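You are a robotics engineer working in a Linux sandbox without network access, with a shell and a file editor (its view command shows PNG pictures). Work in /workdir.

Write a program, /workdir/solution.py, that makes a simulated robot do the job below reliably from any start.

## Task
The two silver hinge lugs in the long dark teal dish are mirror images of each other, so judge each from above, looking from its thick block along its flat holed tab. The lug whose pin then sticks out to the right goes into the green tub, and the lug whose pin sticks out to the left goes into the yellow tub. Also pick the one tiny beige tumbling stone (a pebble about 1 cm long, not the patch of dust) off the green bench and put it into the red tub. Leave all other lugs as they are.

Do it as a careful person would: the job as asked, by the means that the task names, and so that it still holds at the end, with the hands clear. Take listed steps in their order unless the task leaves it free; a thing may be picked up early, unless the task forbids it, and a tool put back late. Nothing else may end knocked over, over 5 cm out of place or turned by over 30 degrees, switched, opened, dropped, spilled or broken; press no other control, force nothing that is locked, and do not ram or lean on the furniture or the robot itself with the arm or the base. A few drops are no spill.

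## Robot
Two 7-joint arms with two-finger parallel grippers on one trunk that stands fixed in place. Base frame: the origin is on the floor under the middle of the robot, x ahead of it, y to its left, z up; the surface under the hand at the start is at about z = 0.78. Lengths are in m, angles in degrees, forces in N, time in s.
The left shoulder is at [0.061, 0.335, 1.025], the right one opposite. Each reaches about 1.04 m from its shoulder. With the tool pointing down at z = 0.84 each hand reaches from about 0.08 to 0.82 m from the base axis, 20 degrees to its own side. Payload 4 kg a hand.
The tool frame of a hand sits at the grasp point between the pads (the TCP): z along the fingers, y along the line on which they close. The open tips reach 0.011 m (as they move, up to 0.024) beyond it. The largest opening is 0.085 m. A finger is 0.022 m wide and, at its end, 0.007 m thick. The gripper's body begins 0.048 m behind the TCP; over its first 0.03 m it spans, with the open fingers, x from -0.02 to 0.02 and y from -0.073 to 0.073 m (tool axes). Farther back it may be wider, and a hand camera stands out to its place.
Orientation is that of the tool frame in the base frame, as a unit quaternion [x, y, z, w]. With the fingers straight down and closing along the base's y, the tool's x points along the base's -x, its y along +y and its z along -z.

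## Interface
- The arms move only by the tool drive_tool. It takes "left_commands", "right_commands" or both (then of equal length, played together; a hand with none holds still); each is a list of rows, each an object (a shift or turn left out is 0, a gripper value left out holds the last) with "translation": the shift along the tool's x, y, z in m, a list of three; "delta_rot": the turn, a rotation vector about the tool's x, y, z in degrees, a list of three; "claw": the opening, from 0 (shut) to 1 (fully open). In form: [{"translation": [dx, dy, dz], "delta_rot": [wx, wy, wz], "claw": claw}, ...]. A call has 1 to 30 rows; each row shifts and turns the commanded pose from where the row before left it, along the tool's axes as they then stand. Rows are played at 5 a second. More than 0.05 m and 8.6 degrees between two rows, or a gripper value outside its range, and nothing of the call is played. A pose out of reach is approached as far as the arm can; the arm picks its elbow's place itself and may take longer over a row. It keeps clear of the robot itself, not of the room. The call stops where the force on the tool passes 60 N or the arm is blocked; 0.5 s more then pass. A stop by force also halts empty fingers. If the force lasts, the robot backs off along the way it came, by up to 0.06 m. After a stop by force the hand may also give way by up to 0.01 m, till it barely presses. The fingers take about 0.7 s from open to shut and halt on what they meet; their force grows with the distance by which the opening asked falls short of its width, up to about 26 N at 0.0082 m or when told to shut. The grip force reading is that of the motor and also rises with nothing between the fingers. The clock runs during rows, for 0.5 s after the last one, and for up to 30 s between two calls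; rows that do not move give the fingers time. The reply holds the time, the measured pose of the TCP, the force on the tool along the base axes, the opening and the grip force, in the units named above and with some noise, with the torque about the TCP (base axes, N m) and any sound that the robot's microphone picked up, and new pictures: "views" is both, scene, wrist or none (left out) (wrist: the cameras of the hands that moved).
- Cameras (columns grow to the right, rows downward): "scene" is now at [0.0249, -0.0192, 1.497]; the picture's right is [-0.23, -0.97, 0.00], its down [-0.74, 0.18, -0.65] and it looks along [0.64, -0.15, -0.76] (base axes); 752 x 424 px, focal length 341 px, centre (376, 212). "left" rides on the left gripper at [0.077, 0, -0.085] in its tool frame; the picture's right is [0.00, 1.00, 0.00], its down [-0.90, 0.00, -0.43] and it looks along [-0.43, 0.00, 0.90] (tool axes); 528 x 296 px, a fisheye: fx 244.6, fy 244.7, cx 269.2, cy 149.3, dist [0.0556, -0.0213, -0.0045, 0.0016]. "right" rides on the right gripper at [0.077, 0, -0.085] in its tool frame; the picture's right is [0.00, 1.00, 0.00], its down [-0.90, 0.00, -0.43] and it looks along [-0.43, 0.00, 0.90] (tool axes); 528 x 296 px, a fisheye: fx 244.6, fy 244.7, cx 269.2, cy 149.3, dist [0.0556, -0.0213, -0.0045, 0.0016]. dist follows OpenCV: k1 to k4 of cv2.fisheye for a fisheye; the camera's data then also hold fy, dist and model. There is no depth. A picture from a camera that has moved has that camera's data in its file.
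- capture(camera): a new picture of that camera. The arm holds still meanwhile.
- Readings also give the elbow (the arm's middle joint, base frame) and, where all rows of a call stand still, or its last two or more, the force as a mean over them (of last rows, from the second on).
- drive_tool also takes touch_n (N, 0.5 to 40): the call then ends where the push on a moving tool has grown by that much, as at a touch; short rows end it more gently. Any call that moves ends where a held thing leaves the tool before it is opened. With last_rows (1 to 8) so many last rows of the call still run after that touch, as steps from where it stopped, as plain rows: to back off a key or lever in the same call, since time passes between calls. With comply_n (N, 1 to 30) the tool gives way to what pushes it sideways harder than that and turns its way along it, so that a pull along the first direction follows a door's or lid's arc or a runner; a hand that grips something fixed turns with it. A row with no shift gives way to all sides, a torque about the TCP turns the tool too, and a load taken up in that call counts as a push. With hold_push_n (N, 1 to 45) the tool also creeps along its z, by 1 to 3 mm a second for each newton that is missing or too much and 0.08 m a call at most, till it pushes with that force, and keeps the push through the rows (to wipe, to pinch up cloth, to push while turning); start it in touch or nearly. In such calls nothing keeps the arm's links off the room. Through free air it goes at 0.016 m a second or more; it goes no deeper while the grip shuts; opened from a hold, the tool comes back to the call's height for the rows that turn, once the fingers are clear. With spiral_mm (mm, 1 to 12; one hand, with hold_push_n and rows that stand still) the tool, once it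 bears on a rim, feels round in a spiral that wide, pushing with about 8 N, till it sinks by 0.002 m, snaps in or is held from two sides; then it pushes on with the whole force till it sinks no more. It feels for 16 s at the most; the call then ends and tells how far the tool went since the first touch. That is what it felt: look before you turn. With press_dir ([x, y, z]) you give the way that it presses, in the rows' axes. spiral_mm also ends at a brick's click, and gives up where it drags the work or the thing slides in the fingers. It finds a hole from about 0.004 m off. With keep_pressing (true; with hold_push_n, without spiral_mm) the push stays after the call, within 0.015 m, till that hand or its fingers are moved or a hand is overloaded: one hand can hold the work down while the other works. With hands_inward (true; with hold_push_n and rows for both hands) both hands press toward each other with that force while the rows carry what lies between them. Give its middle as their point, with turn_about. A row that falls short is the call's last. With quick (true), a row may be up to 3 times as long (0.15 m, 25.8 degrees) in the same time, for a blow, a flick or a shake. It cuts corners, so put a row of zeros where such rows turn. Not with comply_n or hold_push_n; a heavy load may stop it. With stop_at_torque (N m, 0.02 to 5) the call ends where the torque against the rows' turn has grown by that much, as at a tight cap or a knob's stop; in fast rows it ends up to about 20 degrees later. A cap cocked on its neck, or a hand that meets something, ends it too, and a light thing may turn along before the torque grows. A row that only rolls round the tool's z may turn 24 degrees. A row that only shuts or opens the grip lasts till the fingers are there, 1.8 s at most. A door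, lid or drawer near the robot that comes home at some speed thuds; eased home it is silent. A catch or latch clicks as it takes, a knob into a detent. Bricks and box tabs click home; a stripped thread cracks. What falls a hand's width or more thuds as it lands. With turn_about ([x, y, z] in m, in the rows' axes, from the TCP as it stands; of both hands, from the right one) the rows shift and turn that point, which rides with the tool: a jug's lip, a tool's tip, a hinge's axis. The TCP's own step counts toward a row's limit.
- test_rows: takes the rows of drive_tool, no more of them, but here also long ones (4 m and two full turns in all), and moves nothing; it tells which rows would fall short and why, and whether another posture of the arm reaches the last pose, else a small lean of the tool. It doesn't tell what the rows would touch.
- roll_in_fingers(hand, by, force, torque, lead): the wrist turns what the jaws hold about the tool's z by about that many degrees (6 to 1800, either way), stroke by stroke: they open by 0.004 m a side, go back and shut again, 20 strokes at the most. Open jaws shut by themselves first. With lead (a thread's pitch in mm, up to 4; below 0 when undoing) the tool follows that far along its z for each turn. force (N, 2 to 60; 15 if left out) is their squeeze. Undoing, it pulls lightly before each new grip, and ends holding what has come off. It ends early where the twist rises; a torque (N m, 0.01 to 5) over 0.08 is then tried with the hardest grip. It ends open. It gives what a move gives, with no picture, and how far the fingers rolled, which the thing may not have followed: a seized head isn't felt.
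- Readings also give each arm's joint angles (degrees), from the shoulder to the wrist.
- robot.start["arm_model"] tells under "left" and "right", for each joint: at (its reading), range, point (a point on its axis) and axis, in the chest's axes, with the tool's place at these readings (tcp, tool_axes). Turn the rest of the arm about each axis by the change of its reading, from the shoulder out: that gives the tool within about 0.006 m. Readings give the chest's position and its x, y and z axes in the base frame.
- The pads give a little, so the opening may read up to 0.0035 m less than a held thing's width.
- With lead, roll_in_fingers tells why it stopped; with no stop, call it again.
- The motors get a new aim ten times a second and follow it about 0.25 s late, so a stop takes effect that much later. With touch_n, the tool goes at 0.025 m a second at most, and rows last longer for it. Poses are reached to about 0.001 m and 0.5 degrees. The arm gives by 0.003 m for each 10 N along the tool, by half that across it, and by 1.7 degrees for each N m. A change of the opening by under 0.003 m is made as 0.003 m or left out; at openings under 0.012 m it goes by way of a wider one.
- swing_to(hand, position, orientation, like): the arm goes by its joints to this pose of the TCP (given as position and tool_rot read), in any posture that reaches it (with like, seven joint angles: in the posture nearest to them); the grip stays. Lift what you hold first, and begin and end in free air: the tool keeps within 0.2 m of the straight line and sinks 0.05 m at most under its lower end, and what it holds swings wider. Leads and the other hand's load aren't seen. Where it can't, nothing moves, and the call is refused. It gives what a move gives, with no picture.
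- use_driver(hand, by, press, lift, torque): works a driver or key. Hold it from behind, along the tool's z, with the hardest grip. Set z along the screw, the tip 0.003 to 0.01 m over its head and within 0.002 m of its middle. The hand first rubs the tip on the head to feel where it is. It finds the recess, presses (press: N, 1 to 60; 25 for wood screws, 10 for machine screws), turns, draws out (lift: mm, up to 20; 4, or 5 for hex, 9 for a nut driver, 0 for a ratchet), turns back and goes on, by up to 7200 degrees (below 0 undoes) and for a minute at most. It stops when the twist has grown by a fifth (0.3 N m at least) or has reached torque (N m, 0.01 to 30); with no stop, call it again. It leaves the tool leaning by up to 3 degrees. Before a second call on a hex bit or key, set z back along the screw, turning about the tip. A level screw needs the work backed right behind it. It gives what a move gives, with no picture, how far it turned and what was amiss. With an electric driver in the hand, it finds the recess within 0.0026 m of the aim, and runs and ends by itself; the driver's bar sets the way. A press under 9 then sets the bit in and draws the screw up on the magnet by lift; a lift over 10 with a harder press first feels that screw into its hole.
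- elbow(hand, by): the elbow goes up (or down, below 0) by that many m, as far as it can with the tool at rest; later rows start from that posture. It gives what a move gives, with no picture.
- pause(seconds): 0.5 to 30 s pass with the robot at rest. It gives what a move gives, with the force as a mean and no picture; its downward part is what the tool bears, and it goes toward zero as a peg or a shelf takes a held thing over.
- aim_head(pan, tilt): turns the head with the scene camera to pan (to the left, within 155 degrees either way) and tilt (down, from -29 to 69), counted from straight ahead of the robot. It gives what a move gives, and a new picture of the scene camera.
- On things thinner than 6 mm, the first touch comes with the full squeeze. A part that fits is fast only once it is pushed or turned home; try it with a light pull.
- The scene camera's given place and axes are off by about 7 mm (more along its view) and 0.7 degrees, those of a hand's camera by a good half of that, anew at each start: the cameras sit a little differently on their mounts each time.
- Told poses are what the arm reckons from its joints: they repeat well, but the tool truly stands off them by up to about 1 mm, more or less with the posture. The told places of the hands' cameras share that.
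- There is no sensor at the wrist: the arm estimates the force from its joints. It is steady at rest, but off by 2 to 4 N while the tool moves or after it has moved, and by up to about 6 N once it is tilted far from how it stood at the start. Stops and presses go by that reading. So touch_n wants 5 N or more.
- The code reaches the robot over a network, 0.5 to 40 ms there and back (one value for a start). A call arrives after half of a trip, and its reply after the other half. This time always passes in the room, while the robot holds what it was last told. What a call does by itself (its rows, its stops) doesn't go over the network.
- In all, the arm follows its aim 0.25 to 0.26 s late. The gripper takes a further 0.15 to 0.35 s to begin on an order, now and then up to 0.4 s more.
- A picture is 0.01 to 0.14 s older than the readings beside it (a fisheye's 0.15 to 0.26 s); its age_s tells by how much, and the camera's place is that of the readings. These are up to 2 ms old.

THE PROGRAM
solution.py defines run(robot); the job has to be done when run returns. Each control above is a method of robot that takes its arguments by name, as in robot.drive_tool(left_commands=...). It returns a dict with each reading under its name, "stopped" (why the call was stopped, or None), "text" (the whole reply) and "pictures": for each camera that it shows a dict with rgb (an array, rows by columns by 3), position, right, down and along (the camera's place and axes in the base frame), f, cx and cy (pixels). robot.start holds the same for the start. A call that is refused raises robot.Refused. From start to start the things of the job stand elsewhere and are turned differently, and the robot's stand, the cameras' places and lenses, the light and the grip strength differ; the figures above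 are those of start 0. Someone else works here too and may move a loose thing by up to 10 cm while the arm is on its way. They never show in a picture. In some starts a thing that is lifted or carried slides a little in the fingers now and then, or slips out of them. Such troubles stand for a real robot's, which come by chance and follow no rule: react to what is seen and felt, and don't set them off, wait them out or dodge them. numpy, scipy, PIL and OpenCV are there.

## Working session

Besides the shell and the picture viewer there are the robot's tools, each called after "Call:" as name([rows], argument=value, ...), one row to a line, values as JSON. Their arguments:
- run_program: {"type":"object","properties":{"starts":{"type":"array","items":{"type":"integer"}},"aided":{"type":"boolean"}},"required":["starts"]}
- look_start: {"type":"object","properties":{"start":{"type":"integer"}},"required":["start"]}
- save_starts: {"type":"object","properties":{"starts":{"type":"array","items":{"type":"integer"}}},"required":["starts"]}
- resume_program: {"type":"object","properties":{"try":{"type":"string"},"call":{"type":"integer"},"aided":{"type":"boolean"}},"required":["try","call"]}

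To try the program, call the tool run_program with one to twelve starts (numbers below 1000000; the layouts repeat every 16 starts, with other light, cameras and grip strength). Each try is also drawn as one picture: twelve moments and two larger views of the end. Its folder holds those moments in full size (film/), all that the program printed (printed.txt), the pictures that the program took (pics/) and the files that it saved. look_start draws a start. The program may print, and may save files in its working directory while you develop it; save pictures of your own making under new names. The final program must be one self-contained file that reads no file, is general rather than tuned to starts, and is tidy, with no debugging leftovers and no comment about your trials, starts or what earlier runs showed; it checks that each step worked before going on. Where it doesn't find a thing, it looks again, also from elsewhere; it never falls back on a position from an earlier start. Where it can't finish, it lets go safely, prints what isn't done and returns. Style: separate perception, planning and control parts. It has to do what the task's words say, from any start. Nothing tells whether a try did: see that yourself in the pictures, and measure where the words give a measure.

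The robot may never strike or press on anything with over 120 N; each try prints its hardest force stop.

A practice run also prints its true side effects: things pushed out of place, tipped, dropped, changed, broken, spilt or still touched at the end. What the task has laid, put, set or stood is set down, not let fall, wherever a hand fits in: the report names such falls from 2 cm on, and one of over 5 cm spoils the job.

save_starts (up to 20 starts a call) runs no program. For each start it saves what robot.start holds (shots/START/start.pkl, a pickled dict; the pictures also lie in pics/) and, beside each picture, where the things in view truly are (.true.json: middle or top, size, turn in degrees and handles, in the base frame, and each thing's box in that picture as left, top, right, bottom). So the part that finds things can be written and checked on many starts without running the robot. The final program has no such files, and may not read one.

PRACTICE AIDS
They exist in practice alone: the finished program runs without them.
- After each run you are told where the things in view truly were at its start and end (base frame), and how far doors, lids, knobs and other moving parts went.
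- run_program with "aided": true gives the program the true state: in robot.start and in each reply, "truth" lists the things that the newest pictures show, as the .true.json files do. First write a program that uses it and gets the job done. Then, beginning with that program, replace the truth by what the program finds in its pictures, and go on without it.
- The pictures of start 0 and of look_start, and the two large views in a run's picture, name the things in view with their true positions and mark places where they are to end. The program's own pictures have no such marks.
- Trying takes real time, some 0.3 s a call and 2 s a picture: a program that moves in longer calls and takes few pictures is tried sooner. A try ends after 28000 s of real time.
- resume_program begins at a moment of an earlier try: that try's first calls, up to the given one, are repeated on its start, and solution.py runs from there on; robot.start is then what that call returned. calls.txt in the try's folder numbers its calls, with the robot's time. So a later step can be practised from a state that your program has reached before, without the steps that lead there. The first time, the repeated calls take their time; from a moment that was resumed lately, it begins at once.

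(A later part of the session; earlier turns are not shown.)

```bash
cd /workdir && cat src/d_plan.py
```

```text
# ======================================================================================
# Planning
# ======================================================================================

SHOULDERS = {"left": np.array([0.061, 0.335, 1.025]), "right": np.array([0.061, -0.335, 1.025])}
WRIST_BEHIND_TCP, WRIST_REACH = 0.31, 0.70
CAMERA_MOUNT = np.array([0.077, 0.0, -0.085])
CAMERA_SOLID = [(-0.055, 0.098, -0.035, 0.035, -0.084), (-0.055, 0.098, -0.035, 0.035, -0.090)]
FINGERS_DOWN = Rotation.from_quat([0, 1, 0, 0])
CARRY_Z = BENCH_Z + 0.105       # a TCP this high takes the tips and their load over all rims and heaps
SURVEY_Z = BENCH_Z + 0.21
PARKING = {"left": np.array([0.42, 0.42, 1.05]), "right": np.array([0.42, -0.42, 1.05])}
LEAST_CLEARANCE = 0.002
RELEASE_GAP = 0.011
STROKE = 0.032                  # how far a part or a vessel is drawn aside


def lean_rotation(lean):
    return Rotation.from_rotvec(np.radians([lean[1], -lean[0], 0]))


@dataclass(frozen=True, eq=False)
class Pose:
    """A place of the TCP with the fingers down, turned by a yaw and then leant along a level vector."""
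    point: np.ndarray
    yaw: float
    lean: np.ndarray = field(default_factory=lambda: np.zeros(2))

    @classmethod
    def from_reading(cls, point, rotation, near_yaw):
        pointing = rotation.apply([0, 0, 1])
        slope = max(np.linalg.norm(pointing[:2]), 1e-9)
        lean = pointing[:2] / slope * np.degrees(np.arctan2(slope, -pointing[2]))
        yaw = np.degrees((lean_rotation(lean).inv() * rotation * FINGERS_DOWN.inv()).as_rotvec()[2])
        return cls(np.asarray(point, float), near_yaw + wrapped(yaw - near_yaw), lean)

    @cached_property
    def rotation(self):
        return lean_rotation(self.lean) * Rotation.from_euler("z", self.yaw, degrees=True) * FINGERS_DOWN

    def place(self, tool_points):
        return self.point + self.rotation.apply(tool_points)

    def raised(self, by):
        return replace(self, point=self.point + (0, 0, by))

    def shifted(self, step):
        return replace(self, point=self.point + at_height(step, 0.0))

    def clear(self):
        """The same pose, lifted to the carrying height if it is lower."""
        return self.raised(max(0.0, CARRY_Z - self.point[2]))

    def toward(self, other, share):
        return Pose(self.point + share * (other.point - self.point), self.yaw + share * (other.yaw - self.yaw),
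                    self.lean + share * (other.lean - self.lean))

    def gap(self, other):
        """The distance to another pose, and a bound on the turn to it."""
        return (np.linalg.norm(other.point - self.point),
                abs(other.yaw - self.yaw) + np.linalg.norm(other.lean - self.lean))


@dataclass(frozen=True)
class Reach:
    """Where a hand can get to, and how far its last joint lets it turn from its present yaw."""
    hand: str
    yaw: float
    least_yaw: float
    most_yaw: float

    def allows(self, pose):
        wrist = pose.clear().place([0, 0, -WRIST_BEHIND_TCP])
        return np.linalg.norm(wrist - SHOULDERS[self.hand]) < WRIST_REACH

    def yaws(self, yaw, period):
        """The yaws in range that differ from this one by whole periods."""
        return np.arange(self.least_yaw + (yaw - self.least_yaw) % period, self.most_yaw, period)

    def turn_cost(self, yaw):
        """Best are small turns that leave the camera on the robot's side and the joint off its ends."""
        spare = min(yaw - self.least_yaw, self.most_yaw - yaw)
        return (abs(yaw - self.yaw) + abs(wrapped(yaw))) / 250 + 0.5 * float(ramp(spare, 45, 10))

    def leant(self, xy, pose_for):
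        """The pose with the least outward lean that is in reach, or None."""
        outward = xy - SHOULDERS[self.hand][:2]
        poses = (pose_for(lean * outward / np.linalg.norm(outward)) for lean in range(0, 40, 3))
        return next(filter(self.allows, poses), None)


@lru_cache(maxsize=None)
def gripper_points(opening):
    """Points on the gripper and around the space between its pads, which must hold no wall either."""
    between_pads = [(-PAD_HALF_WIDTH, PAD_HALF_WIDTH, -opening / 2, opening / 2, tip_reach(opening) - back)
                    for back in (0.0, 0.01)]
    solids = gripper_solids(opening) + [CAMERA_SOLID, between_pads]
    return np.concatenate([surface_points(solid, 0.005) for solid in solids])


class Obstacles:
    """The room left for the gripper around a place, between vessel walls and loose parts."""
    CELL, HALF_SIZE, TOP = 0.002, 0.16, 0.09

    def __init__(self, centre, vessels, clutter):
        self.corner = at_height(centre - self.HALF_SIZE, BENCH_Z)
        count = round(2 * self.HALF_SIZE / self.CELL) + 1
        xy = self.corner[:2] + self.CELL * np.moveaxis(np.indices((count, count)), 0, -1)
        cells = np.round((clutter - self.corner[:2]) / self.CELL).astype(int)
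        heaped = np.zeros((count, count), np.uint8)
        heaped[tuple(cells[np.all((cells >= 0) & (cells < count), axis=1)].T)] = 1
        heaped = cv2.morphologyEx(heaped, cv2.MORPH_CLOSE, disc(4))
        heights = heaped * np.minimum(0.02 + 0.6 * ndimage.distance_transform_edt(heaped, self.CELL), 0.055)
        heights = np.max([heights] + [vessel.wall_height(xy) for vessel in vessels], axis=0)
        free = np.arange(0, self.TOP, self.CELL) >= heights[..., None]
        self.gaps = ndimage.distance_transform_edt(free, self.CELL) if not free.all() else free * self.TOP

    def room(self, points):
        cells = np.round((points - self.corner) / self.CELL).astype(int)
        return self.gaps[tuple(np.clip(cells, 0, np.subtract(self.gaps.shape, 1)).T)]

    def clearance(self, pose, opening):
        return self.room(pose.place(gripper_points(round(opening, 3)))).min()


@dataclass(frozen=True)
class Hold:
    """A way to take a part: where and along which line the pads close, and what they should meet."""
    centre: np.ndarray
    closing_yaw: float
    opening: float
    touch_z: float              # the level on which the open finger tips come to rest
    widths: tuple               # the least and the most opening of a good grip
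    cost: float
    gap: float = 0.0002         # how far above that level they shut


@dataclass(frozen=True)
class Grasp:
    """A pose in which the open hand touches down around a part."""
    pose: Pose
    hold: Hold
    cost: float


@dataclass(frozen=True)
class Stroke:
    """A level step of the shut fingers, from a pose or from the top of what lies there."""
    pose: Pose
    step: np.ndarray
    leeway: float = 0.0         # how far above the pose that top may be
    vessel: Vessel = None       # the vessel that is drawn aside, as it will stand then

    @property
    def route(self):
        return [self.pose.clear(), self.pose, self.pose.shifted(self.step)]


def holds_for(part):
    """Across its short side, or else at a slant; an upright lug is best held by the faces of its block."""
    turns = sorted(range(-75, 91, 15), key=abs)
    if part.kind == "stone":
        centre = at_height(part.xy, part.z + 0.003)
        return [Hold(centre, part.yaw + 90 + turn, opening, part.z, (0.003, 0.013), abs(turn) / 90 + cost)
                for opening, cost in ((0.022, 0.0), (0.016, 0.7)) for turn in turns]
    holds = []
    if part.pin:
        holds.append(Hold(at_height(part.xy, part.z + 0.006), part.yaw, 0.022, part.z + TAB_HEIGHT,
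                          (0.007, 0.014), 0.0, gap=0.001))
    for (spare, cost), turn in product(((0.012, 2.0), (0.006, 5.0)), turns):
        closing = unit(part.yaw + 90 + turn)
        extent = (part.outline - part.xy) @ closing
        centre = part.xy + closing * (extent.min() + extent.max()) / 2
        span = min(np.ptp(extent), part.length + 0.002)
        holds.append(Hold(at_height(centre, part.z + 0.006), part.yaw + 90 + turn, span + spare, part.z,
                          (0.002, span + 0.004), cost + abs(turn) / 30))
    return holds


def resting_pose(centre, touch_z, opening, yaw, lean, slide=0.0):
    """The pose with a pad's lowest corner at touch_z and the centre between the pads.

    Also returns how deep behind the finger tips the centre then lies.
    """
    pose = Pose(np.zeros(3), yaw, lean)
    tip, outer = tip_reach(opening), opening / 2 + PAD_THICKNESS
    corners = [(x, y, tip) for x in (-PAD_HALF_WIDTH, PAD_HALF_WIDTH) for y in (-outer, outer)]
    tcp_z = touch_z - pose.place(corners)[:, 2].min()
    sideways, pointing = pose.place([(slide, 0, 0), (0, 0, 1)])
    along = (centre[2] - tcp_z - sideways[2]) / pointing[2]
    return replace(pose, point=centre - sideways - along * pointing), tip - along


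def cheapest_first(options):
    """The options of some (cost, option) pairs, in order of cost."""
    return [option for _, option in sorted(options, key=lambda pair: pair[0])]


def crowding_cost(clearance):
    return 8 * float(ramp(clearance, 0.013, LEAST_CLEARANCE)) ** 2


def plan_grasps(reach, part, obstacles):
    """The ways to take a part that keep the gripper clear of other things, the best first."""
    leans = [(0, 0)] + [(in_plane, across) for in_plane in range(-28, 29, 7) for across in (-16, -8, 0, 8, 16)
                        if in_plane or across]
    slides = (0.0, -0.004, 0.004, -0.0075, 0.0075)
    grasps = []
    for hold in holds_for(part):
        for yaw, lean, slide in product(reach.yaws(hold.closing_yaw + 90, 180), leans, slides):
            cost = hold.cost + reach.turn_cost(yaw) + abs(lean[0]) / 14 + abs(lean[1]) / 6 + abs(slide) / 0.008
            if len(grasps) > 20 and cost > min(grasp.cost for grasp in grasps) + 2:
                continue
            pose, depth = resting_pose(hold.centre, hold.touch_z, hold.opening, yaw,
                                       turned(np.array(lean, float), yaw), slide)
            if depth < 0.0 or not reach.allows(pose):
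                continue
            clearance = obstacles.clearance(pose, hold.opening)
            if clearance > LEAST_CLEARANCE:
                cost += crowding_cost(clearance) + 2 * float(ramp(depth, 0.003, 0.0))
                grasps.append(Grasp(pose, hold, cost))
    return sorted(grasps, key=lambda grasp: grasp.cost)


def plan_set_downs(reach, xy, floor_z, held_width, obstacles):
    """The poses that set a held part down near a place, with room to open; the best first."""
    opening = held_width + RELEASE_GAP
    set_downs = []
    for offset, yaw in product(product((0.0, -0.015, 0.015), repeat=2), reach.yaws(reach.yaw, 15)):
        centre = at_height(xy + offset, floor_z + 0.004)
        pose = reach.leant(xy, lambda lean: resting_pose(centre, floor_z, opening, yaw, lean)[0])
        clearance = obstacles.clearance(pose, opening) if pose else 0.0
        if clearance > 2 * LEAST_CLEARANCE:
            cost = (crowding_cost(clearance - 0.008) + reach.turn_cost(yaw) + np.linalg.norm(offset) / 0.03
                    + np.linalg.norm(pose.lean) / 20)
            set_downs.append((cost, pose))
    return cheapest_first(set_downs)


def plan_drags(reach, part, obstacles):
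    """Strokes that draw a lug by its top into the open, with the tips off the floor; the best first."""
    top = at_height(part.middle, part.z + 0.008)
    step = max((STROKE * unit(angle) for angle in range(0, 360, 10)),
               key=lambda step: obstacles.room(top + at_height(step, 0.0)))
    if obstacles.room(top + at_height(step, 0.0)) < obstacles.room(top) + 0.004:
        return []
    drags = []
    for yaw, lean, ahead in product(reach.yaws(reach.yaw, 15), product(range(-24, 25, 8), repeat=2), (0.0, 0.15)):
        pose, _ = resting_pose(top + at_height(ahead * step, 0.0), top[2], 0.0, yaw, np.array(lean, float))
        if reach.allows(pose) and reach.allows(pose.shifted(step)):
            clearance = min(obstacles.clearance(pose.shifted(share * step), 0.0) for share in (0.0, 0.5, 1.0))
            if clearance > LEAST_CLEARANCE:
                cost = crowding_cost(clearance + 0.004) + reach.turn_cost(yaw) + np.hypot(*lean) / 10 + 10 * ahead
                drags.append((cost, Stroke(pose.raised(-0.0055), step, leeway=0.024)))
    return cheapest_first(drags)


def plan_shifts(reach, xy, vessels, others):
    """Strokes inside a vessel that draw it away from a part by its wall; the best first."""
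    shifts, steps = [], np.arange(0, 0.13, 0.001)
    for vessel, turn in product(vessels, (0, 90, 180, 270)):
        direction = unit(vessel.yaw + turn)
        moved = replace(vessel, xy=vessel.xy + STROKE * direction, doubt=STROKE)
        gain = min(moved.outside(xy), 0.04) - vessel.outside(xy)
        if vessel.holds(xy) or gain < 0.012 or np.sum(moved.outside(others, 0.0) < 0) > 20:
            continue
        height = 0.35 * vessel.shape.floor[1]                   # low enough to slide it, not to tip it
        to_wall = steps[np.argmax(vessel.wall_height(vessel.xy + steps[:, None] * direction) > height)]
        step = (to_wall - PAD_HALF_WIDTH + STROKE) * direction
        end = at_height(vessel.xy + step, BENCH_Z + height)
        pose = reach.leant(end[:2], lambda lean: resting_pose(end, end[2], 0.0, reach.yaw, lean)[0])
        if pose:
            shifts.append((vessel.outside(xy) - gain, Stroke(pose.shifted(-step), step, vessel=moved)))
    return cheapest_first(shifts)


def hiding_cost(camera, xy, vessels):
    """How much vessel walls hide a place on the bench from a camera."""
    cost = 0.0
    for vessel in vessels:
        at_rim = xy + (camera[:2] - xy) * vessel.shape.height / (camera[2] - BENCH_Z)
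        cost += 3 * float(ramp(vessel.outside(at_rim) * (-1 if vessel.holds(xy) else 1), 0.018, 0.0))
    return cost


def plan_looks(reach, xy, z, wanted_yaw, vessels):
    """Poses at a height from which the hand's camera sees a place past these vessels, the best first."""
    offsets = np.array([(0.025, 0.0), (0.06, 0.0), (0.025, 0.09), (0.025, -0.09)])
    looks = []
    for yaw, offset in product(reach.yaws(wanted_yaw, 15), offsets):
        def aimed(lean):
            pose = Pose(at_height(xy + turned(offset, yaw), BENCH_Z), yaw, lean)
            pointing = pose.rotation.apply([0, 0, 1])
            return replace(pose, point=pose.point + pointing * (z - BENCH_Z) / pointing[2])

        pose = reach.leant(xy, aimed)
        if pose:
            cost = abs(wrapped(yaw - wanted_yaw)) / 100 + reach.turn_cost(yaw) + 10 * np.linalg.norm(offset)
            looks.append((cost + hiding_cost(pose.place(CAMERA_MOUNT), xy, vessels), pose))
    return cheapest_first(looks)


def hand_for(xy):
    return "left" if xy[1] > 0 else "right"


def vantages_around(xy, turn=0.0):
    """Surveys (hand, place, yaw) over a place and then from four sides, which show what lies under a rim."""
    sides = [(xy + 0.13 * unit(turn + side), wrapped(turn + side + 90, 180)) for side in (90, -90, 0, 180)]
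    return [(hand_for(xy), place, yaw) for place, yaw in [(xy, 0.0)] + sides]


def vantages_over_bench(first):
    """Surveys (hand, place, yaw) that together cover the bench in reach, the nearest to a place first."""
    places = [np.array(xy) for xy in product((0.58, 0.74), np.arange(-0.54, 0.55, 0.18))]
    places.sort(key=lambda xy: (hand_for(xy) != hand_for(first), np.linalg.norm(xy - first)))
    return [(hand_for(xy), xy, 0.0) for xy in places]
```

```bash
cd /workdir && cat src/a_head.py src/b_view.py
```

```text
"""Sort the two hinge lugs in the dish by the side of their pin, and bin the tumbling stone.

The file has five parts: the shapes of the things, perception (pictures to places),
planning (places to hand poses), control (hand poses to robot calls) and the job itself.
Lengths are in metres and angles in degrees; places are in the base frame.
"""
from contextlib import suppress
from dataclasses import dataclass, field, replace
from functools import cached_property, lru_cache
from itertools import islice, product

import cv2
import numpy as np
from scipy import ndimage, optimize
from scipy.spatial.transform import Rotation

# ======================================================================================
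# Shapes
# ======================================================================================

BENCH_Z = 0.78
FULL_OPENING = 0.085
PAD_HALF_WIDTH = 0.011
PAD_THICKNESS = 0.007

# A lug, measured from the middle of its block: "along" runs down the tab, "across" to its left.
BLOCK_HALF, BLOCK_HEIGHT = 0.0055, 0.011
TAB_END, TAB_HEIGHT, HOLE_AT = 0.0225, 0.003, 0.0172
PIN_END, PIN_HEIGHT = 0.0155, 0.007


def unit(angle):
    """The level direction that lies this far to the left of the base's x."""
    return np.array([np.cos(np.radians(angle)), np.sin(np.radians(angle))])


def turned(xy, angle):
    """Level vectors turned to the left by the angle."""
    return xy[..., :1] * unit(angle) + xy[..., 1:2] * unit(angle + 90)


def at_height(xy, z):
    xy = np.asarray(xy, float)
    return np.concatenate([xy, np.broadcast_to(z, xy.shape[:-1])[..., None]], axis=-1)


def wrapped(angle, period=360):
    return (angle + period / 2) % period - period / 2


@dataclass(frozen=True)
class VesselShape:
    """An open vessel with sloping walls; sections are (length, width, corner radius)."""
    rim: tuple
    floor: tuple
    height: float
    wall: float
    floor_height: float = 0.004


TUB = VesselShape(rim=(0.156, 0.117, 0.026), floor=(0.118, 0.080, 0.008), height=0.055, wall=0.005)
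DISH = VesselShape(rim=(0.243, 0.082, 0.039), floor=(0.212, 0.049, 0.023), height=0.045, wall=0.004)
VESSEL_SHAPES = {"dish": DISH, "green tub": TUB, "yellow tub": TUB, "red tub": TUB}


@dataclass(frozen=True, eq=False)
class Vessel:
    name: str
    xy: np.ndarray
    yaw: float
    fit: float = 1.0            # how well its outline fitted the picture, from 0 to 1
    doubt: float = 0.0          # how far off its place may be

    @property
    def shape(self):
        return VESSEL_SHAPES[self.name]

    @property
    def floor_z(self):
        return BENCH_Z + self.shape.floor_height

    @property
    def rim_z(self):
        return BENCH_Z + self.shape.height

    def outside(self, xy, level=1.0):
        """Signed distance from the outer wall at a level from 0 (foot) to 1 (rim)."""
        shape = self.shape
        foot = np.add(shape.floor, (2 * shape.wall, 2 * shape.wall, shape.wall))
        length, width, corner = (low + level * (high - low) for low, high in zip(foot, shape.rim))
        local = np.abs(turned(np.asarray(xy) - self.xy, -self.yaw))
        along = local[..., 0] - length / 2 + corner
        across = local[..., 1] - width / 2 + corner
        return (np.hypot(np.maximum(along, 0), np.maximum(across, 0))
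                + np.minimum(np.maximum(along, across), 0) - corner)

    def holds(self, xy):
        return bool(self.outside(xy, 0.0) < 0)

    def wall_height(self, xy):
        """The height of the sloping wall over each place; 0 on the floor and beside the vessel."""
        from_foot, from_rim = self.outside(xy, 0.0), self.outside(xy)
        level = np.clip((from_foot + self.shape.wall) / (from_foot - from_rim), 0, 1)
        return np.where(from_rim < 0.003, level * self.shape.height, 0.0)


@dataclass(frozen=True, eq=False)
class Part:
    """A lug or the stone, lying on a floor at height z."""
    kind: str
    xy: np.ndarray
    z: float
    yaw: float                  # of the long side; of an upright lug, from block to tab
    length: float
    width: float
    score: float = 0.0          # how well it fitted an upright lug or a stone, from 0 to 1
    pin: str = None             # "left" or "right" for an upright lug, whose xy is its block

    @property
    def outline(self):
        """Its outermost points, seen from above."""
        if self.pin:
            side = 1 if self.pin == "left" else -1
            points = [*product((-BLOCK_HALF, TAB_END), (-BLOCK_HALF, BLOCK_HALF)), (0.0, side * PIN_END)]
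        else:
            points = np.array(list(product((-0.5, 0.5), repeat=2))) * (self.length, self.width)
        return self.xy + turned(np.array(points), self.yaw)

    @property
    def middle(self):
        return self.outline.mean(axis=0)

    def covers(self, xy, margin):
        """Which places lie within a margin of the rectangle around it."""
        local, corners = turned(xy, -self.yaw), turned(self.outline, -self.yaw)
        return np.all((local > corners.min(axis=0) - margin) & (local < corners.max(axis=0) + margin), axis=-1)


def tip_reach(opening):
    """How far the finger tips stand beyond the TCP: they swing on a link as they shut."""
    return np.sqrt(0.0575 ** 2 - (opening / 2 - 0.0057) ** 2) - 0.0332


def gripper_solids(opening):
    """The fingers and their links as stacks of rectangles (x from, x to, y from, y to, z)."""
    inner, tip = opening / 2, tip_reach(opening)
    pad, half = inner + PAD_THICKNESS, PAD_HALF_WIDTH
    finger = [
        [(-half, half, inner, pad, tip), (-half, half, inner, pad, tip - 0.038)],
        [(-0.009, 0.009, pad, pad + 0.007, tip - 0.006), (-0.010, 0.010, pad, pad + 0.008, tip - 0.040)],
        [(-0.014, 0.014, inner, pad + 0.012, tip - 0.040), (-0.018, 0.018, inner, pad + 0.027, tip - 0.046),
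         (-0.019, 0.019, 0.0, max(0.066, pad + 0.025), -0.068)],
    ]
    mirrored = [[(x0, x1, -y1, -y0, z) for x0, x1, y0, y1, z in solid] for solid in finger]
    body = [(-0.012, 0.012, -0.025, 0.025, -0.048), (-0.016, 0.016, -0.045, 0.045, -0.084)]
    return finger + mirrored + [body]


def surface_points(solid, spacing):
    """Points over the sides of a stack of rectangles."""
    points = []
    for low, high in zip(solid, solid[1:]):
        for x0, x1, y0, y1, z in np.linspace(low, high, int(abs(high[4] - low[4]) / spacing) + 2):
            xs = np.linspace(x0, x1, int((x1 - x0) / spacing) + 2)
            ys = np.linspace(y0, y1, int((y1 - y0) / spacing) + 2)
            points += [(x, y, z) for x in xs for y in (y0, y1)]
            points += [(x, y, z) for x in (x0, x1) for y in ys[1:-1]]
    return np.array(points)


# ======================================================================================
# Perception
# ======================================================================================

CLOSE_RADIUS = 0.15             # a search within less than this is a close look, not a survey
LONGEST_LUG = 0.042             # the most that one lug spans in a picture, with its glare


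def ramp(value, low, high):
    """0 at low, 1 at high and a straight line between them."""
    return np.clip((value - low) / (high - low), 0, 1).astype(np.float32)


def disc(radius):
    size = 2 * int(round(radius)) + 1
    return cv2.getStructuringElement(cv2.MORPH_ELLIPSE, (size, size))


def bilinear(image, pixels):
    """The values of a one-channel image at (column, row) places."""
    return ndimage.map_coordinates(image, [pixels[..., 1], pixels[..., 0]], order=1, mode="nearest")


def to_pixels(picture, rays):
    """Pixels of directions given in the camera's own axes."""
    x, y, z = np.moveaxis(rays, -1, 0)
    if picture.get("model") == "fisheye":
        radius = np.maximum(np.hypot(x, y), 1e-9)
        angle = np.arctan2(radius, z)
        scale = angle * np.polyval([*picture["dist"][::-1], 1], angle ** 2) / radius
    else:
        scale = 1 / np.maximum(z, 1e-6)
    return np.stack([picture["cx"] + picture["f"] * x * scale,
                     picture["cy"] + picture.get("fy", picture["f"]) * y * scale], axis=-1)


def camera_axes(picture):
    return np.array([picture["right"], picture["down"], picture["along"]], float)


def white_balance(picture):
    """Channel gains that make the pale things in the picture grey, starting from the palest."""
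    rgb = cv2.GaussianBlur(np.asarray(picture["rgb"], np.float32), (0, 0), 1.5).reshape(-1, 3)
    rgb = rgb[rgb.max(axis=1) < 245]
    grey = rgb[rgb.min(axis=1) >= np.percentile(rgb.min(axis=1), 96)]
    gains = np.median(grey[:, 1:2] / grey, axis=0)
    for limit in (0.12, 0.08):
        balanced = rgb * gains
        grey = rgb[(balanced.min(axis=1) > 70) & (np.ptp(balanced, axis=1) < limit * balanced.max(axis=1))]
        if len(grey) > 200:
            gains = np.median(grey[:, 1:2] / grey, axis=0)
    return gains


@dataclass(frozen=True, eq=False)
class Shot:
    """A picture of a hand's camera, with the state of that hand."""
    picture: dict
    tcp: np.ndarray
    rotation: np.ndarray
    opening: float

    @property
    def axes(self):
        """The camera's axes in the tool frame."""
        return camera_axes(self.picture) @ self.rotation

    @property
    def told_mount(self):
        return (np.asarray(self.picture["position"]) - self.tcp) @ self.rotation


def fingertip_outline(opening):
    """Points on the outline of both open pads, each with a step along that outline and one inward."""
    inner, half, tip = opening / 2 - 0.0005, 0.0098, tip_reach(opening)
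    x_step, y_step, z_step = 0.001 * np.eye(3)
    outline = [((half, inner + y, tip), y_step, -z_step) for y in np.linspace(0.0015, 0.006, 6)]
    outline += [((half, inner + 0.008, tip - back), z_step, -y_step) for back in np.linspace(0.001, 0.005, 6)]
    outline += [((x, inner, tip), x_step, y_step) for x in np.linspace(-0.006, 0.007, 8)]
    outline += [((-half, inner, tip - back), z_step, y_step) for back in np.linspace(0.008, 0.03, 8)]
    outline = np.array(outline)
    return np.moveaxis(np.concatenate([outline, outline * (1, -1, 1)]), 1, 0)


def calibrate_mount(shot):
    """How far the camera sits from its told place, by the dark open fingers, and the misfit in pixels."""
    brightness = cv2.GaussianBlur(np.asarray(shot.picture["rgb"], np.float32).mean(axis=2), (0, 0), 0.6)
    edge, along, inward = fingertip_outline(shot.opening)
    told = shot.told_mount

    def pixels(points, shift):
        return to_pixels(shot.picture, (points - told - shift[..., None, :] / 1000) @ shot.axes.T)

    none = np.zeros(3)
    tangent = pixels(edge + along, none) - pixels(edge, none)
    normal = tangent[:, ::-1] * (1, -1) / np.linalg.norm(tangent, axis=1, keepdims=True)
    normal *= np.sign(np.sum(normal * (pixels(edge, none) - pixels(edge + inward, none)), axis=1, keepdims=True))

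    shifts = np.array(list(product(range(-12, 13), range(-12, 13), range(-18, 19))), float)
    places = pixels(edge, shifts)
    inside, outside = bilinear(brightness, places - 2 * normal), bilinear(brightness, places + 2 * normal)
    shift = shifts[np.argmax(((outside - inside) / (outside + inside + 10)).mean(axis=1))]

    across = np.linspace(-3, 3, 25)
    for _ in range(3):
        places = pixels(edge, shift)
        profiles = bilinear(brightness, places[:, None] + across[:, None] * normal[:, None])
        rise = np.maximum(np.gradient(profiles, axis=1), 0) ** 2 + 1e-6
        seen = places + normal * (rise @ across / rise.sum(axis=1))[:, None]
        result = optimize.least_squares(lambda shift: np.sum((pixels(edge, shift) - seen) * normal, axis=1),
                                        shift, loss="soft_l1", f_scale=0.3)
        shift = result.x
    return shift / 1000, float(np.abs(result.fun).mean())


class View:
    """A colour-balanced picture with its camera's place, and what in it is hidden."""

    def __init__(self, picture, gains, shot=None, shift=None):
        self.picture, self.shot, self.shift = picture, shot, shift
        self.rgb = np.asarray(picture["rgb"], np.float32) * gains / np.float32(255)
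        self.axes = camera_axes(picture)
        self.position = np.asarray(picture["position"]) + (shot.rotation @ shift if shot else 0)

    def project(self, points):
        return to_pixels(self.picture, (points - self.position) @ self.axes.T)

    def slid(self, points, z):
        """Where the sight lines through the points meet the level z."""
        rays = points - self.position
        return self.position[:2] + rays[..., :2] * (z - self.position[2]) / rays[..., 2:]

    @cached_property
    def visible(self):
        """1 where the picture shows the room, 0 on the gripper and outside the lens's circle."""
        visible = (cv2.blur(self.rgb.max(axis=2), (5, 5)) > 0.03).astype(np.uint8)
        for solid in gripper_solids(self.shot.opening) if self.shot else ():
            rays = surface_points(solid, 0.02) - self.shot.told_mount - self.shift
            pixels = to_pixels(self.picture, rays @ self.shot.axes.T)
            cv2.fillConvexPoly(visible, cv2.convexHull(np.round(pixels).astype(np.int32)), 0)
        return cv2.erode(visible, disc(3)).astype(np.float32)

    @cached_property
    def hsv(self):
        return cv2.cvtColor(cv2.GaussianBlur(self.rgb, (0, 0), 1.0), cv2.COLOR_RGB2HSV)

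    @cached_property
    def bench_hsv(self):
        hue, saturation, _ = np.moveaxis(self.hsv, -1, 0)
        bench = self.hsv[(np.abs(hue - 167) < 14) & (saturation > 0.3) & (self.visible > 0)]
        return np.median(bench, axis=0) if len(bench) > 500 else np.array([168.0, 0.45, 0.5])

    def coloured(self, name):
        """How much each pixel has the colour of the bench or of that vessel, from 0 to 1."""
        hue, saturation, value = np.moveaxis(self.hsv, -1, 0)
        bench_hue, _, bench_value = self.bench_hsv
        middle, spread, least = {
            "bench": (bench_hue, 14, 0.07), "dish": (bench_hue + 22, 13, 0.14),
            "green tub": (133, 16, 0.16), "yellow tub": (42, 14, 0.25), "red tub": (3, 14, 0.25),
        }[name]
        match = (ramp(np.abs(wrapped(hue - middle)), spread + 3, spread - 3)
                 * ramp(saturation, 0.7 * least, 1.3 * least))
        return match * ramp(value / bench_value, 1.55, 1.3) if name == "dish" else match


class HandCamera:
    """Turns the shots of one hand into views, with its colour cast and mounting error taken out."""

    def __init__(self, shot):
        self.gains = white_balance(shot.picture)
        self.shift, self.misfit = np.zeros(3), np.inf
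        self.calibrate(shot)

    @property
    def calibrated(self):
        return self.misfit < 0.8

    def calibrate(self, shot):
        if shot.opening > FULL_OPENING - 0.005:
            shift, misfit = calibrate_mount(shot)
            if misfit < self.misfit:
                self.shift, self.misfit = shift, misfit

    def view(self, shot):
        return View(shot.picture, self.gains, shot, self.shift)


class Plan:
    """A view redrawn as seen from straight above, true for things at the level z."""

    def __init__(self, view, centre, half_size, z, cell):
        self.view, self.z, self.cell = view, z, cell
        self.corner = np.asarray(centre) - half_size
        counts = np.round(2 * np.broadcast_to(half_size, 2) / cell).astype(int) + 1
        self.xy = self.corner + cell * np.moveaxis(np.indices(counts), 0, -1)
        self.pixels = view.project(at_height(self.xy, z)).astype(np.float32)
        self.visible = cv2.remap(view.visible, self.pixels, None, cv2.INTER_LINEAR) > 0.99

    def draw(self, image):
        return cv2.remap(image, self.pixels, None, cv2.INTER_LINEAR, borderMode=cv2.BORDER_REPLICATE)

    def read(self, grid, xy):
        return bilinear(grid, ((xy - self.corner) / self.cell)[..., ::-1])


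def silhouette_distance(view, vessel, xy):
    """Signed distance from the vessel's outline in a plan of that view at the rim's level."""
    points = at_height(xy, vessel.rim_z)
    return np.min([vessel.outside(view.slid(points, BENCH_Z + level * vessel.shape.height), level)
                   for level in (0.1, 0.5, 1.0)], axis=0)


def find_vessel(view, name, centre, half_size):
    """The vessel whose outline best fits its colour within this part of the bench, or None."""
    vessel = Vessel(name, np.zeros(2), 0.0)
    margin = vessel.shape.rim[0] / 2 + 0.03
    colour = view.coloured(name)

    coarse = Plan(view, centre, np.add(half_size, margin), vessel.rim_z, 0.005)
    evidence = (2 * coarse.draw(colour) - 1) * coarse.visible
    span = int(margin / coarse.cell)
    stencil_xy = coarse.cell * (np.moveaxis(np.indices((2 * span + 1,) * 2), 0, -1) - span)
    matches = []
    for yaw in range(0, 180, 10):
        distance = replace(vessel, yaw=yaw).outside(stencil_xy)
        stencil = (distance < 0).astype(np.float32) - ((distance > 0) & (distance < 0.025))
        match = cv2.matchTemplate(evidence, stencil.astype(np.float32), cv2.TM_CCORR)
        row, column = np.unravel_index(np.argmax(match), match.shape)
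        matches.append((match[row, column], yaw, coarse.xy[row + span, column + span]))
    _, yaw, xy = max(matches, key=lambda match: match[0])

    fine = Plan(view, xy, margin, vessel.rim_z, 0.002)
    near = fine.visible & (np.abs(replace(vessel, xy=xy, yaw=yaw).outside(fine.xy) - 0.003) < 0.022)
    places, seen = fine.xy[near], fine.draw(colour)[near]
    if seen.sum() < 300:
        return None

    def moved(change):
        return replace(vessel, xy=xy + change[:2] / 1000, yaw=yaw + change[2])

    def expected(change):
        return 0.5 - 0.5 * np.tanh(silhouette_distance(view, moved(change), places) / 0.002)

    change = optimize.least_squares(lambda change: expected(change) - seen, np.zeros(3), max_nfev=25).x
    model = expected(change)
    overlap = np.minimum(model, seen).sum() / np.maximum(model, seen).sum()
    in_sight = fine.visible[moved(change).outside(fine.xy) < 0].mean()
    fit = float(overlap * min(1.0, in_sight / 0.6))
    slant = np.linalg.norm(xy - view.position[:2]) / (view.position[2] - BENCH_Z)
    doubt = 0.003 + 0.012 * slant ** 2 + 0.06 * max(0.0, 0.85 - fit) + (0.0 if view.shot else 0.03)
    return replace(moved(change), fit=fit, doubt=doubt) if fit > 0.4 else None
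```

```bash
cd /workdir && cat src/c_parts.py src/e_control.py
```

```text
def metal_map(plan):
    """How much each cell of a plan stands out from its ground as bright or grey metal, from 0 to 1."""
    rgb = plan.draw(plan.view.rgb)
    rgb[~plan.visible] = np.median(rgb[plan.visible], axis=0) if plan.visible.any() else 0
    smooth = cv2.GaussianBlur(rgb, (0, 0), 0.0005 / plan.cell)
    white = smooth.min(axis=2)
    saturation = np.ptp(smooth, axis=2) / (smooth.max(axis=2) + 0.01)
    ground = disc(0.010 / plan.cell)
    bright = ramp(cv2.morphologyEx(white, cv2.MORPH_TOPHAT, ground), 0.06, 0.30) * ramp(saturation, 0.45, 0.3)
    grey = ramp(cv2.morphologyEx(saturation, cv2.MORPH_BLACKHAT, ground), 0.10, 0.35) * ramp(saturation, 0.25, 0.12)
    return np.maximum(bright, grey) * (1 - plan.draw(plan.view.coloured("dish"))) * plan.visible


def blobs(plan, mask):
    """For each patch of the mask: its cells, middle, the yaw of its long side, length and width."""
    _, labels, stats, _ = cv2.connectedComponentsWithStats(mask.astype(np.uint8))
    for index in 1 + np.flatnonzero(stats[1:, cv2.CC_STAT_AREA] * plan.cell ** 2 > 8e-6):
        cells = labels == index
        xy = plan.xy[cells]
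        long_side = np.linalg.eigh(np.cov(xy.T))[1][:, 1]
        yaw = np.degrees(np.arctan2(long_side[1], long_side[0]))
        local = turned(xy, -yaw)
        length, width = np.ptp(local, axis=0) + plan.cell
        yield cells, turned(local.min(axis=0) + local.max(axis=0), yaw) / 2, yaw, length, width


def lug_template(pin):
    """Points of an upright lug's top faces (weight above 0) and of the ground just beside them."""
    side = 1 if pin == "left" else -1
    half, gap = BLOCK_HALF, BLOCK_HALF + 0.002
    inner = (-0.004, 0.0, 0.004)
    stretch = np.linspace(gap + 0.002, PIN_END - 0.001, 4)
    tab = np.linspace(0.010, TAB_END - half, 4)
    round_end = [(TAB_END - half, 0) + radius * unit(angle)
                 for radius in (0.004, gap) for angle in range(-60, 61, 30)]
    points = [(along, across, BLOCK_HEIGHT, 1) for along in inner for across in inner if along or across]
    points += [(along, across, TAB_HEIGHT, 1) for along in tab for across in (-0.004, 0.004)]
    points += [(*xy, TAB_HEIGHT, 1) for xy in round_end[:5]]
    points += [(0, side * across, PIN_HEIGHT, 2) for across in stretch]
    points += [(*xy, TAB_HEIGHT, -1) for xy in round_end[5:]]
    points += [(HOLE_AT, 0, TAB_HEIGHT, -3)]
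    points += [(-gap, across, BLOCK_HEIGHT / 2, -1) for across in inner]
    points += [(along, across, TAB_HEIGHT, -1) for along in tab for across in (-gap, gap)]
    points += [(along, side * across, PIN_HEIGHT, -1) for along in (-0.004, 0.004) for across in stretch]
    points += [(0, -side * across, PIN_HEIGHT, -2) for across in stretch]
    points = np.array(points)
    return points[:, :2], points[:, 2], points[:, 3]


def fit_upright_lug(view, xy, z, pin):
    """The best (score, block's place, yaw) of an upright lug with that pin near xy."""
    outline, heights, weights = lug_template(pin)
    white = cv2.GaussianBlur(view.rgb.min(axis=2), (0, 0), 0.5)
    share = np.abs(weights) / np.abs(weights).sum()
    wanted = np.sign(weights) - share @ np.sign(weights)

    def best_of(middles, yaws):
        places = np.array([middles[:, None] + turned(outline - (0.008, 0), yaw) for yaw in yaws])
        seen = bilinear(white, view.project(at_height(places, z + heights)))
        seen -= (seen @ share)[..., None]
        match = (seen * wanted) @ share / np.sqrt((seen ** 2 @ share + 1e-4) * (wanted ** 2 @ share))
        turn, place = np.unravel_index(np.argmax(match), match.shape)
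        return float(match[turn, place]), middles[place], yaws[turn]

    steps = np.array(list(product(range(-5, 6), repeat=2)))
    _, middle, yaw = best_of(xy + 0.0012 * steps, np.arange(0, 360, 8.0))
    score, middle, yaw = best_of(middle + 0.0003 * steps, yaw + np.arange(-8, 8.1, 1.0))
    return score, middle - 0.008 * unit(yaw), wrapped(yaw)


def floor_under(xy, vessels):
    return next((vessel.floor_z for vessel in vessels if vessel.holds(xy)), BENCH_Z)


def lug_blobs(plan, mask, vessels):
    """The patches of the mask; one in a vessel that is as long as two lugs is cut in half."""
    for cells, xy, yaw, length, width in blobs(plan, mask):
        if LONGEST_LUG <= length < 0.065 and floor_under(xy, vessels) > BENCH_Z:
            ahead = (plan.xy - xy) @ unit(yaw) > 0
            yield from blobs(plan, cells & ahead)
            yield from blobs(plan, cells & ~ahead)
        else:
            yield cells, xy, yaw, length, width


def find_bright_lugs(view, centre, radius, vessels):
    """The single lugs within a radius that show as metal; an upright one gets the side of its pin."""
    plan = Plan(view, centre, radius + 0.03, BENCH_Z + 0.008, 0.0007)
    mask = cv2.morphologyEx((metal_map(plan) > 0.5).astype(np.uint8), cv2.MORPH_CLOSE, disc(0.002 / plan.cell))
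    saturation = plan.draw(view.hsv[..., 1])
    plain = plan.draw(np.max([view.coloured(name) for name in ("bench", *VESSEL_SHAPES)], axis=0)) > 0.5
    least_area = 80e-6 if radius < CLOSE_RADIUS else 45e-6      # a survey may show only part of a lug
    lugs = []
    for cells, xy, yaw, length, width in lug_blobs(plan, mask, vessels):
        if not (least_area < cells.sum() * plan.cell ** 2 < 700e-6 and length < LONGEST_LUG and width > 0.006
                and np.linalg.norm(xy - centre) < radius and np.percentile(saturation[cells], 30) < 0.16):
            continue
        around = (np.abs(np.linalg.norm(plan.xy - xy, axis=-1) - 0.032) < 0.013) & plan.visible
        alone = plain[around].sum() > 0.55 * around.sum() and mask[around].sum() * plan.cell ** 2 < 700e-6
        z = floor_under(xy, vessels)
        if z == BENCH_Z and not alone:                          # in a heap, or beyond the bench's edge
            continue
        xy = view.slid(at_height(xy, plan.z), z + 0.005)
        fits = {pin: fit_upright_lug(view, xy, z, pin) for pin in ("left", "right")}
        pin, other = sorted(fits, key=lambda side: -fits[side][0])
        score, block, tab_yaw = fits[pin]
        if score > 0.72 and score > fits[other][0] + 0.08:
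            lugs.append(Part("lug", block, z, tab_yaw, BLOCK_HALF + TAB_END, BLOCK_HALF + PIN_END, score, pin))
        elif score > 0.56 or z > BENCH_Z:                       # however it lies, it fits better than dust does
            lugs.append(Part("lug", xy, z, yaw, length, width, score))
    return lugs


def find_dull_lug(view, tub):
    """A lug that lies so as to mirror its tub, or None: it is a dull patch with sharper detail than a shadow's."""
    plan = Plan(view, tub.xy, 0.1, tub.floor_z + 0.005, 0.001)
    rgb = cv2.GaussianBlur(plan.draw(view.rgb), (0, 0), 0.0007 / plan.cell)
    chroma = cv2.GaussianBlur(np.ptp(rgb, axis=2), (0, 0), 0.0013 / plan.cell)
    dullness = 1 - chroma / (cv2.morphologyEx(chroma, cv2.MORPH_CLOSE, disc(0.018 / plan.cell)) + 0.01)
    high, low = (cv2.morphologyEx(rgb, kind, disc(0.004 / plan.cell)) for kind in (cv2.MORPH_CLOSE, cv2.MORPH_OPEN))
    detail = (high - low).max(axis=2) / (high.max(axis=2) + 0.02)
    at_rim = view.slid(at_height(plan.xy, plan.z), tub.rim_z)
    floor = (tub.outside(plan.xy, 0.0) < 0.002) & (tub.outside(at_rim) < -0.014)
    floor &= ndimage.binary_erosion(plan.visible, iterations=4)
    lugs = [Part("lug", xy, tub.floor_z, yaw, length, width,
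                 np.percentile(dullness[cells], 80) * np.percentile(detail[cells], 95))
            for cells, xy, yaw, length, width in blobs(plan, floor & (dullness > 0.25))
            if cells.sum() * plan.cell ** 2 > 100e-6 and length < LONGEST_LUG + 0.003 and width > 0.010]
    return max((lug for lug in lugs if lug.score > 0.07), key=lambda lug: lug.score, default=None)


def find_lugs(view, centre, radius, vessels):
    """The single lugs within a radius."""
    lugs = find_bright_lugs(view, centre, radius, vessels)
    for tub in vessels:
        if tub.shape is TUB and tub.doubt < 0.012 and not any(tub.holds(lug.xy) for lug in lugs):
            lug = find_dull_lug(view, tub)
            if lug and np.linalg.norm(lug.xy - centre) < radius:
                lugs.append(lug)
    return lugs


def find_stones(view, centre, radius, vessels):
    """Lone beige lumps of a pebble's size within a radius, the likeliest first."""
    plan = Plan(view, centre, radius + 0.03, BENCH_Z + 0.004, 0.0007 if radius < CLOSE_RADIUS else 0.001)
    red, green, blue = np.moveaxis(cv2.GaussianBlur(plan.draw(view.rgb), (0, 0), 0.0007 / plan.cell), -1, 0)
    beige = np.minimum(red, green) - blue
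    lift = beige - cv2.morphologyEx(beige, cv2.MORPH_OPEN, disc(0.008 / plan.cell))
    mask = (beige > 0.03) & (lift > 0.03) & (green > 0.62 * red) & (blue > 0.4 * green) & plan.visible
    plain = plan.draw(np.maximum(view.coloured("bench"), view.coloured("red tub"))) > 0.5
    stones = []
    for cells, xy, yaw, length, width in blobs(plan, mask):
        if not (0.004 < length < 0.016 and 0.003 < width and np.linalg.norm(xy - centre) < radius):
            continue
        distance = np.linalg.norm(plan.xy - xy, axis=-1)
        around = (distance > 0.009) & (distance < 0.03) & plan.visible
        ring = around & (distance < 0.016)
        if (ring & plain).sum() < 20:
            continue
        own, ground = np.percentile(green[cells], 75), np.percentile(green[ring & plain], 75)
        _, patches = cv2.connectedComponents((cells | (green > (own + ground) / 2)).astype(np.uint8))
        spread = distance[patches == patches[cells][0]].max()
        tint = np.percentile(beige[cells] / green[cells], 75)
        score = (ramp(tint, 0.04, 0.13) * ramp(length, 0.004, 0.007) * ramp(plain[ring].mean(), 0.3, 0.6)
                 * ramp(mask[around].sum() / cells.sum(), 0.9, 0.4))            # no speck among specks of dust
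        in_red_shade = any(vessel.name == "red tub" and vessel.holds(xy) for vessel in vessels)
        if not in_red_shade:
            score *= (ramp(tint, 0.33, 0.26) * ramp(own / ground, 1.1, 1.4)     # pale, not yellow
                      * ramp(spread, 0.012, 0.008))                             # no glint on something larger
        if score > (0.55 if radius < CLOSE_RADIUS else 0.3):
            z = floor_under(xy, vessels)
            xy = view.slid(at_height(xy, plan.z), z + 0.004)
            stones.append(Part("stone", xy, z, yaw, length, width, float(score)))
    return sorted(stones, key=lambda stone: -stone.score)


def find_clutter(view, centre, radius, vessels):
    """Points on whatever pale or metal things lie loose on the bench or in a vessel."""
    plan = Plan(view, centre, radius, BENCH_Z + 0.008, 0.001)
    metal = cv2.morphologyEx((metal_map(plan) > 0.5).astype(np.uint8), cv2.MORPH_OPEN, disc(1))
    xy = plan.xy[::2, ::2][metal[::2, ::2] > 0]
    for vessel in vessels:
        at_rim = view.slid(at_height(xy, plan.z), vessel.rim_z)
        on_floor = (vessel.outside(xy, 0.0) < 0) & (vessel.outside(at_rim) < -0.012)
        xy = xy[on_floor | (silhouette_distance(view, vessel, at_rim) > 0.005 + vessel.doubt / 2)]
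    return xy


class Bench:
    """What is known of the bench: where the vessels stand and where other parts lie."""

    def __init__(self, views):
        self.by_name = {}
        self.others = np.empty((0, 2))
        for name in VESSEL_SHAPES:
            seen = list(filter(None, (find_vessel(view, name, (0.65, 0.0), (0.3, 0.7)) for view in views)))
            if seen:
                self.by_name[name] = min(seen, key=lambda vessel: vessel.doubt)

    @property
    def vessels(self):
        return list(self.by_name.values())

    def note_vessel(self, view, name, centre, half_size):
        """Look for a vessel and keep the sighting if it is better than the last or shows a move."""
        seen, known = find_vessel(view, name, centre, half_size), self.by_name.get(name)
        if seen is None:
            return None
        moved = known and seen.fit > 0.6 and np.linalg.norm(seen.xy - known.xy) > seen.doubt + known.doubt
        if not known or moved or seen.doubt < known.doubt + 0.003:
            self.by_name[name] = seen
        return seen

    def note_vessels(self, view, centre):
        """Bring the vessels around a place up to date; returns those seen, by name."""
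        seen = {}
        for name in VESSEL_SHAPES:
            known = self.by_name.get(name)
            if known is None or np.linalg.norm(known.xy - centre) < 0.26:
                seen[name] = self.note_vessel(view, name, known.xy if known else centre, 0.14)
        return seen

    def note_others(self, view, centre):
        """Remember the parts that lie on the open bench, so as not to take them for a fallen lug."""
        xy = find_clutter(view, centre, 0.25, self.vessels)
        for vessel in self.vessels:
            xy = xy[vessel.outside(xy) > 0]
        self.others = np.concatenate([self.others, xy])

    def is_other(self, part):
        return part.z == BENCH_Z and np.sum(np.linalg.norm(self.others - part.xy, axis=1) < 0.010) > 5


# ======================================================================================
# Control
# ======================================================================================

ROWS_PER_SECOND, ROWS_PER_CALL, TURN_PER_ROW = 5, 30, 7.0
TRAVEL_SPEED, CARRY_SPEED, LOWERING_SPEED, FEELING_SPEED = 0.2, 0.1, 0.025, 0.005
IDLE_OPENING = 0.022
EMPTY_WIDTH = 0.0015
STILL_ROW = {"translation": [0.0, 0.0, 0.0]}


class Setback(Exception):
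    """A step did not work; it may be tried again after a new look."""


class Dropped(Setback):
    """The held part has left the fingers."""


def rows_between(start, goal, count):
    """Equal rows that take the tool from one pose to another."""
    poses = [start.toward(goal, share) for share in np.linspace(0, 1, count + 1)]
    return [{"translation": before.rotation.inv().apply(after.point - before.point).tolist(),
             "delta_rot": np.degrees((before.rotation.inv() * after.rotation).as_rotvec()).tolist()}
            for before, after in zip(poses, poses[1:])]


class Arm:
    """One arm with its gripper and camera."""

    def __init__(self, robot, hand):
        self.robot, self.hand = robot, hand
        self.holding = False
        self.pose = Pose(np.zeros(3), 0.0)
        self.read(robot.start)
        model = robot.start["arm_model"][hand]
        self.wrist_range = np.array(model["range"][-1])
        self.wrist_sense = -np.sign(np.dot(model["axis"][-1], model["tool_axes"][2]))

    def read(self, reply):
        rotation = Rotation.from_quat(reply[f"{self.hand}_tool_rot"])
        self.pose = Pose.from_reading(reply[f"{self.hand}_position"], rotation, self.pose.yaw)
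        self.opening = reply[f"{self.hand}_gripper_width"]
        self.wrist_angle = reply[f"{self.hand}_joint angles"][-1]

    @property
    def reach(self):
        least, most = sorted(self.pose.yaw + self.wrist_sense * (self.wrist_range - self.wrist_angle))
        return Reach(self.hand, self.pose.yaw, least - 10, most + 10)

    def shot(self, reply=None):
        picture = (reply or self.robot.capture(camera=self.hand))["pictures"][self.hand]
        return Shot(picture, self.pose.point, self.pose.rotation.as_matrix(), self.opening)

    def drive(self, rows, **options):
        """Play rows; returns why they were stopped, if they were."""
        try:
            reply = self.robot.drive_tool(**{f"{self.hand}_commands": rows}, **options)
        except self.robot.Refused as refusal:
            raise Setback(f"the {self.hand} arm refused a move: {refusal}") from refusal
        self.read(reply)
        if self.holding and (self.opening < EMPTY_WIDTH or "left the tool" in (reply["stopped"] or "")):
            self.holding = False
            raise Dropped("it slipped out of the fingers")
        return reply["stopped"]

    def can_follow(self, route):
        rows = []
        for start, goal in zip([self.pose] + route, route):
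            rows += rows_between(start, goal, 1 + int(start.gap(goal)[1] / 40))
        return "fall short" not in self.robot.test_rows(**{f"{self.hand}_commands": rows})["text"]

    def move(self, goal, speed, touch=None):
        """Go straight to a pose. With a touch force, end at a touch instead and return True."""
        for _ in range(8):
            distance, turn = self.pose.gap(goal)
            count = int(np.ceil(max(distance / speed * ROWS_PER_SECOND, turn / TURN_PER_ROW, 1)))
            rows = rows_between(self.pose, goal, count)[:ROWS_PER_CALL - 2]
            stopped = self.drive(rows, touch_n=touch) if touch else self.drive(rows + [STILL_ROW] * 2)
            if stopped and touch:
                return True
            if stopped:
                raise Setback(f"the {self.hand} arm was stopped: {stopped}")
            distance, turn = self.pose.gap(goal)
            if distance < 0.0015 and turn < 1.5:
                return False
            if count == 1:
                break
        if distance > 0.005 or turn > 4:
            raise Setback(f"the {self.hand} arm did not get to its goal")
        return False

    def rise(self):
        if self.pose.point[2] < CARRY_Z - 0.005:
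            self.move(self.pose.clear(), CARRY_SPEED)

    def travel(self, goal):
        """Go to a pose in free air, over whatever stands on the bench."""
        self.rise()
        self.move(goal, CARRY_SPEED if self.holding else TRAVEL_SPEED)

    def choose(self, options, route_of, what):
        """The first of some options whose route the arm can follow."""
        for option in islice(options, 40):
            if self.can_follow(route_of(option)):
                return option
        raise Setback(f"the {self.hand} hand has no clear way {what}")

    def feel_down(self, expected, margin):
        """Sink till something is met near the expected pose; returns how far above it that was."""
        self.move(expected.raised(margin), LOWERING_SPEED, touch=9)
        height = np.inf
        for _ in range(4):
            if not self.move(expected.raised(-0.007), FEELING_SPEED, touch=5):
                raise Setback("the hand felt no floor where it should be")
            before, height = height, self.pose.point[2] - expected.point[2]
            if height < 0.0015 or abs(height - before) < 0.001:
                break
            self.move(self.pose.raised(0.004), LOWERING_SPEED)
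        return height

    def set_opening(self, opening):
        self.holding = False
        if abs(opening - self.opening) > 0.002:
            self.drive([{"claw": min(opening / FULL_OPENING, 1.0)}])

    def pick(self, grasp):
        hold = grasp.hold
        self.set_opening(hold.opening)
        self.travel(grasp.pose.clear())
        if self.feel_down(grasp.pose, 0.006) > 0.004:
            raise Setback("a finger met something on the way down")
        self.move(self.pose.raised(hold.gap + tip_reach(0.01) - tip_reach(hold.opening)), LOWERING_SPEED)
        self.set_opening(0.0)
        least, most = hold.widths
        if not least < self.opening < most:
            width = self.opening
            self.set_opening(hold.opening)
            raise Setback(f"the fingers shut to {width * 1000:.0f} mm, which is no good grip")
        self.holding = True
        self.rise()

    def put(self, pose):
        self.travel(pose.clear())
        if self.feel_down(pose, 0.012) > 0.02:
            raise Setback("the hand met something well above the floor")
        self.release()

    def release(self):
        self.move(self.pose.raised(0.0005), LOWERING_SPEED)
        self.set_opening(self.opening + RELEASE_GAP)
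        self.rise()

    def put_below(self):
        """Set the held part down on whatever lies under the hand."""
        self.move(self.pose.raised(BENCH_Z - self.pose.point[2]), LOWERING_SPEED, touch=6)
        self.release()

    def drag(self, stroke):
        """Press the tips on what lies under them and draw it along, for as long as they stay off the floor."""
        self.move(stroke.pose, FEELING_SPEED, touch=5)
        for _ in range(4):
            if self.pose.point[2] > stroke.pose.point[2] + 0.001:
                rows = rows_between(self.pose, self.pose.shifted(stroke.step / 4), 3)
                self.drive([STILL_ROW] * 2 + rows, hold_push_n=7)

    def stroke(self, stroke):
        """Go down with shut fingers and gently draw a part or a vessel aside."""
        self.set_opening(0.0)
        self.travel(stroke.pose.clear())
        if self.move(stroke.pose.raised(stroke.leeway), LOWERING_SPEED, touch=9):
            raise Setback("a finger met something on the way down")
        if stroke.vessel:
            self.move(stroke.pose.shifted(stroke.step), LOWERING_SPEED, touch=9)
        else:
            self.drag(stroke)
        self.rise()
```

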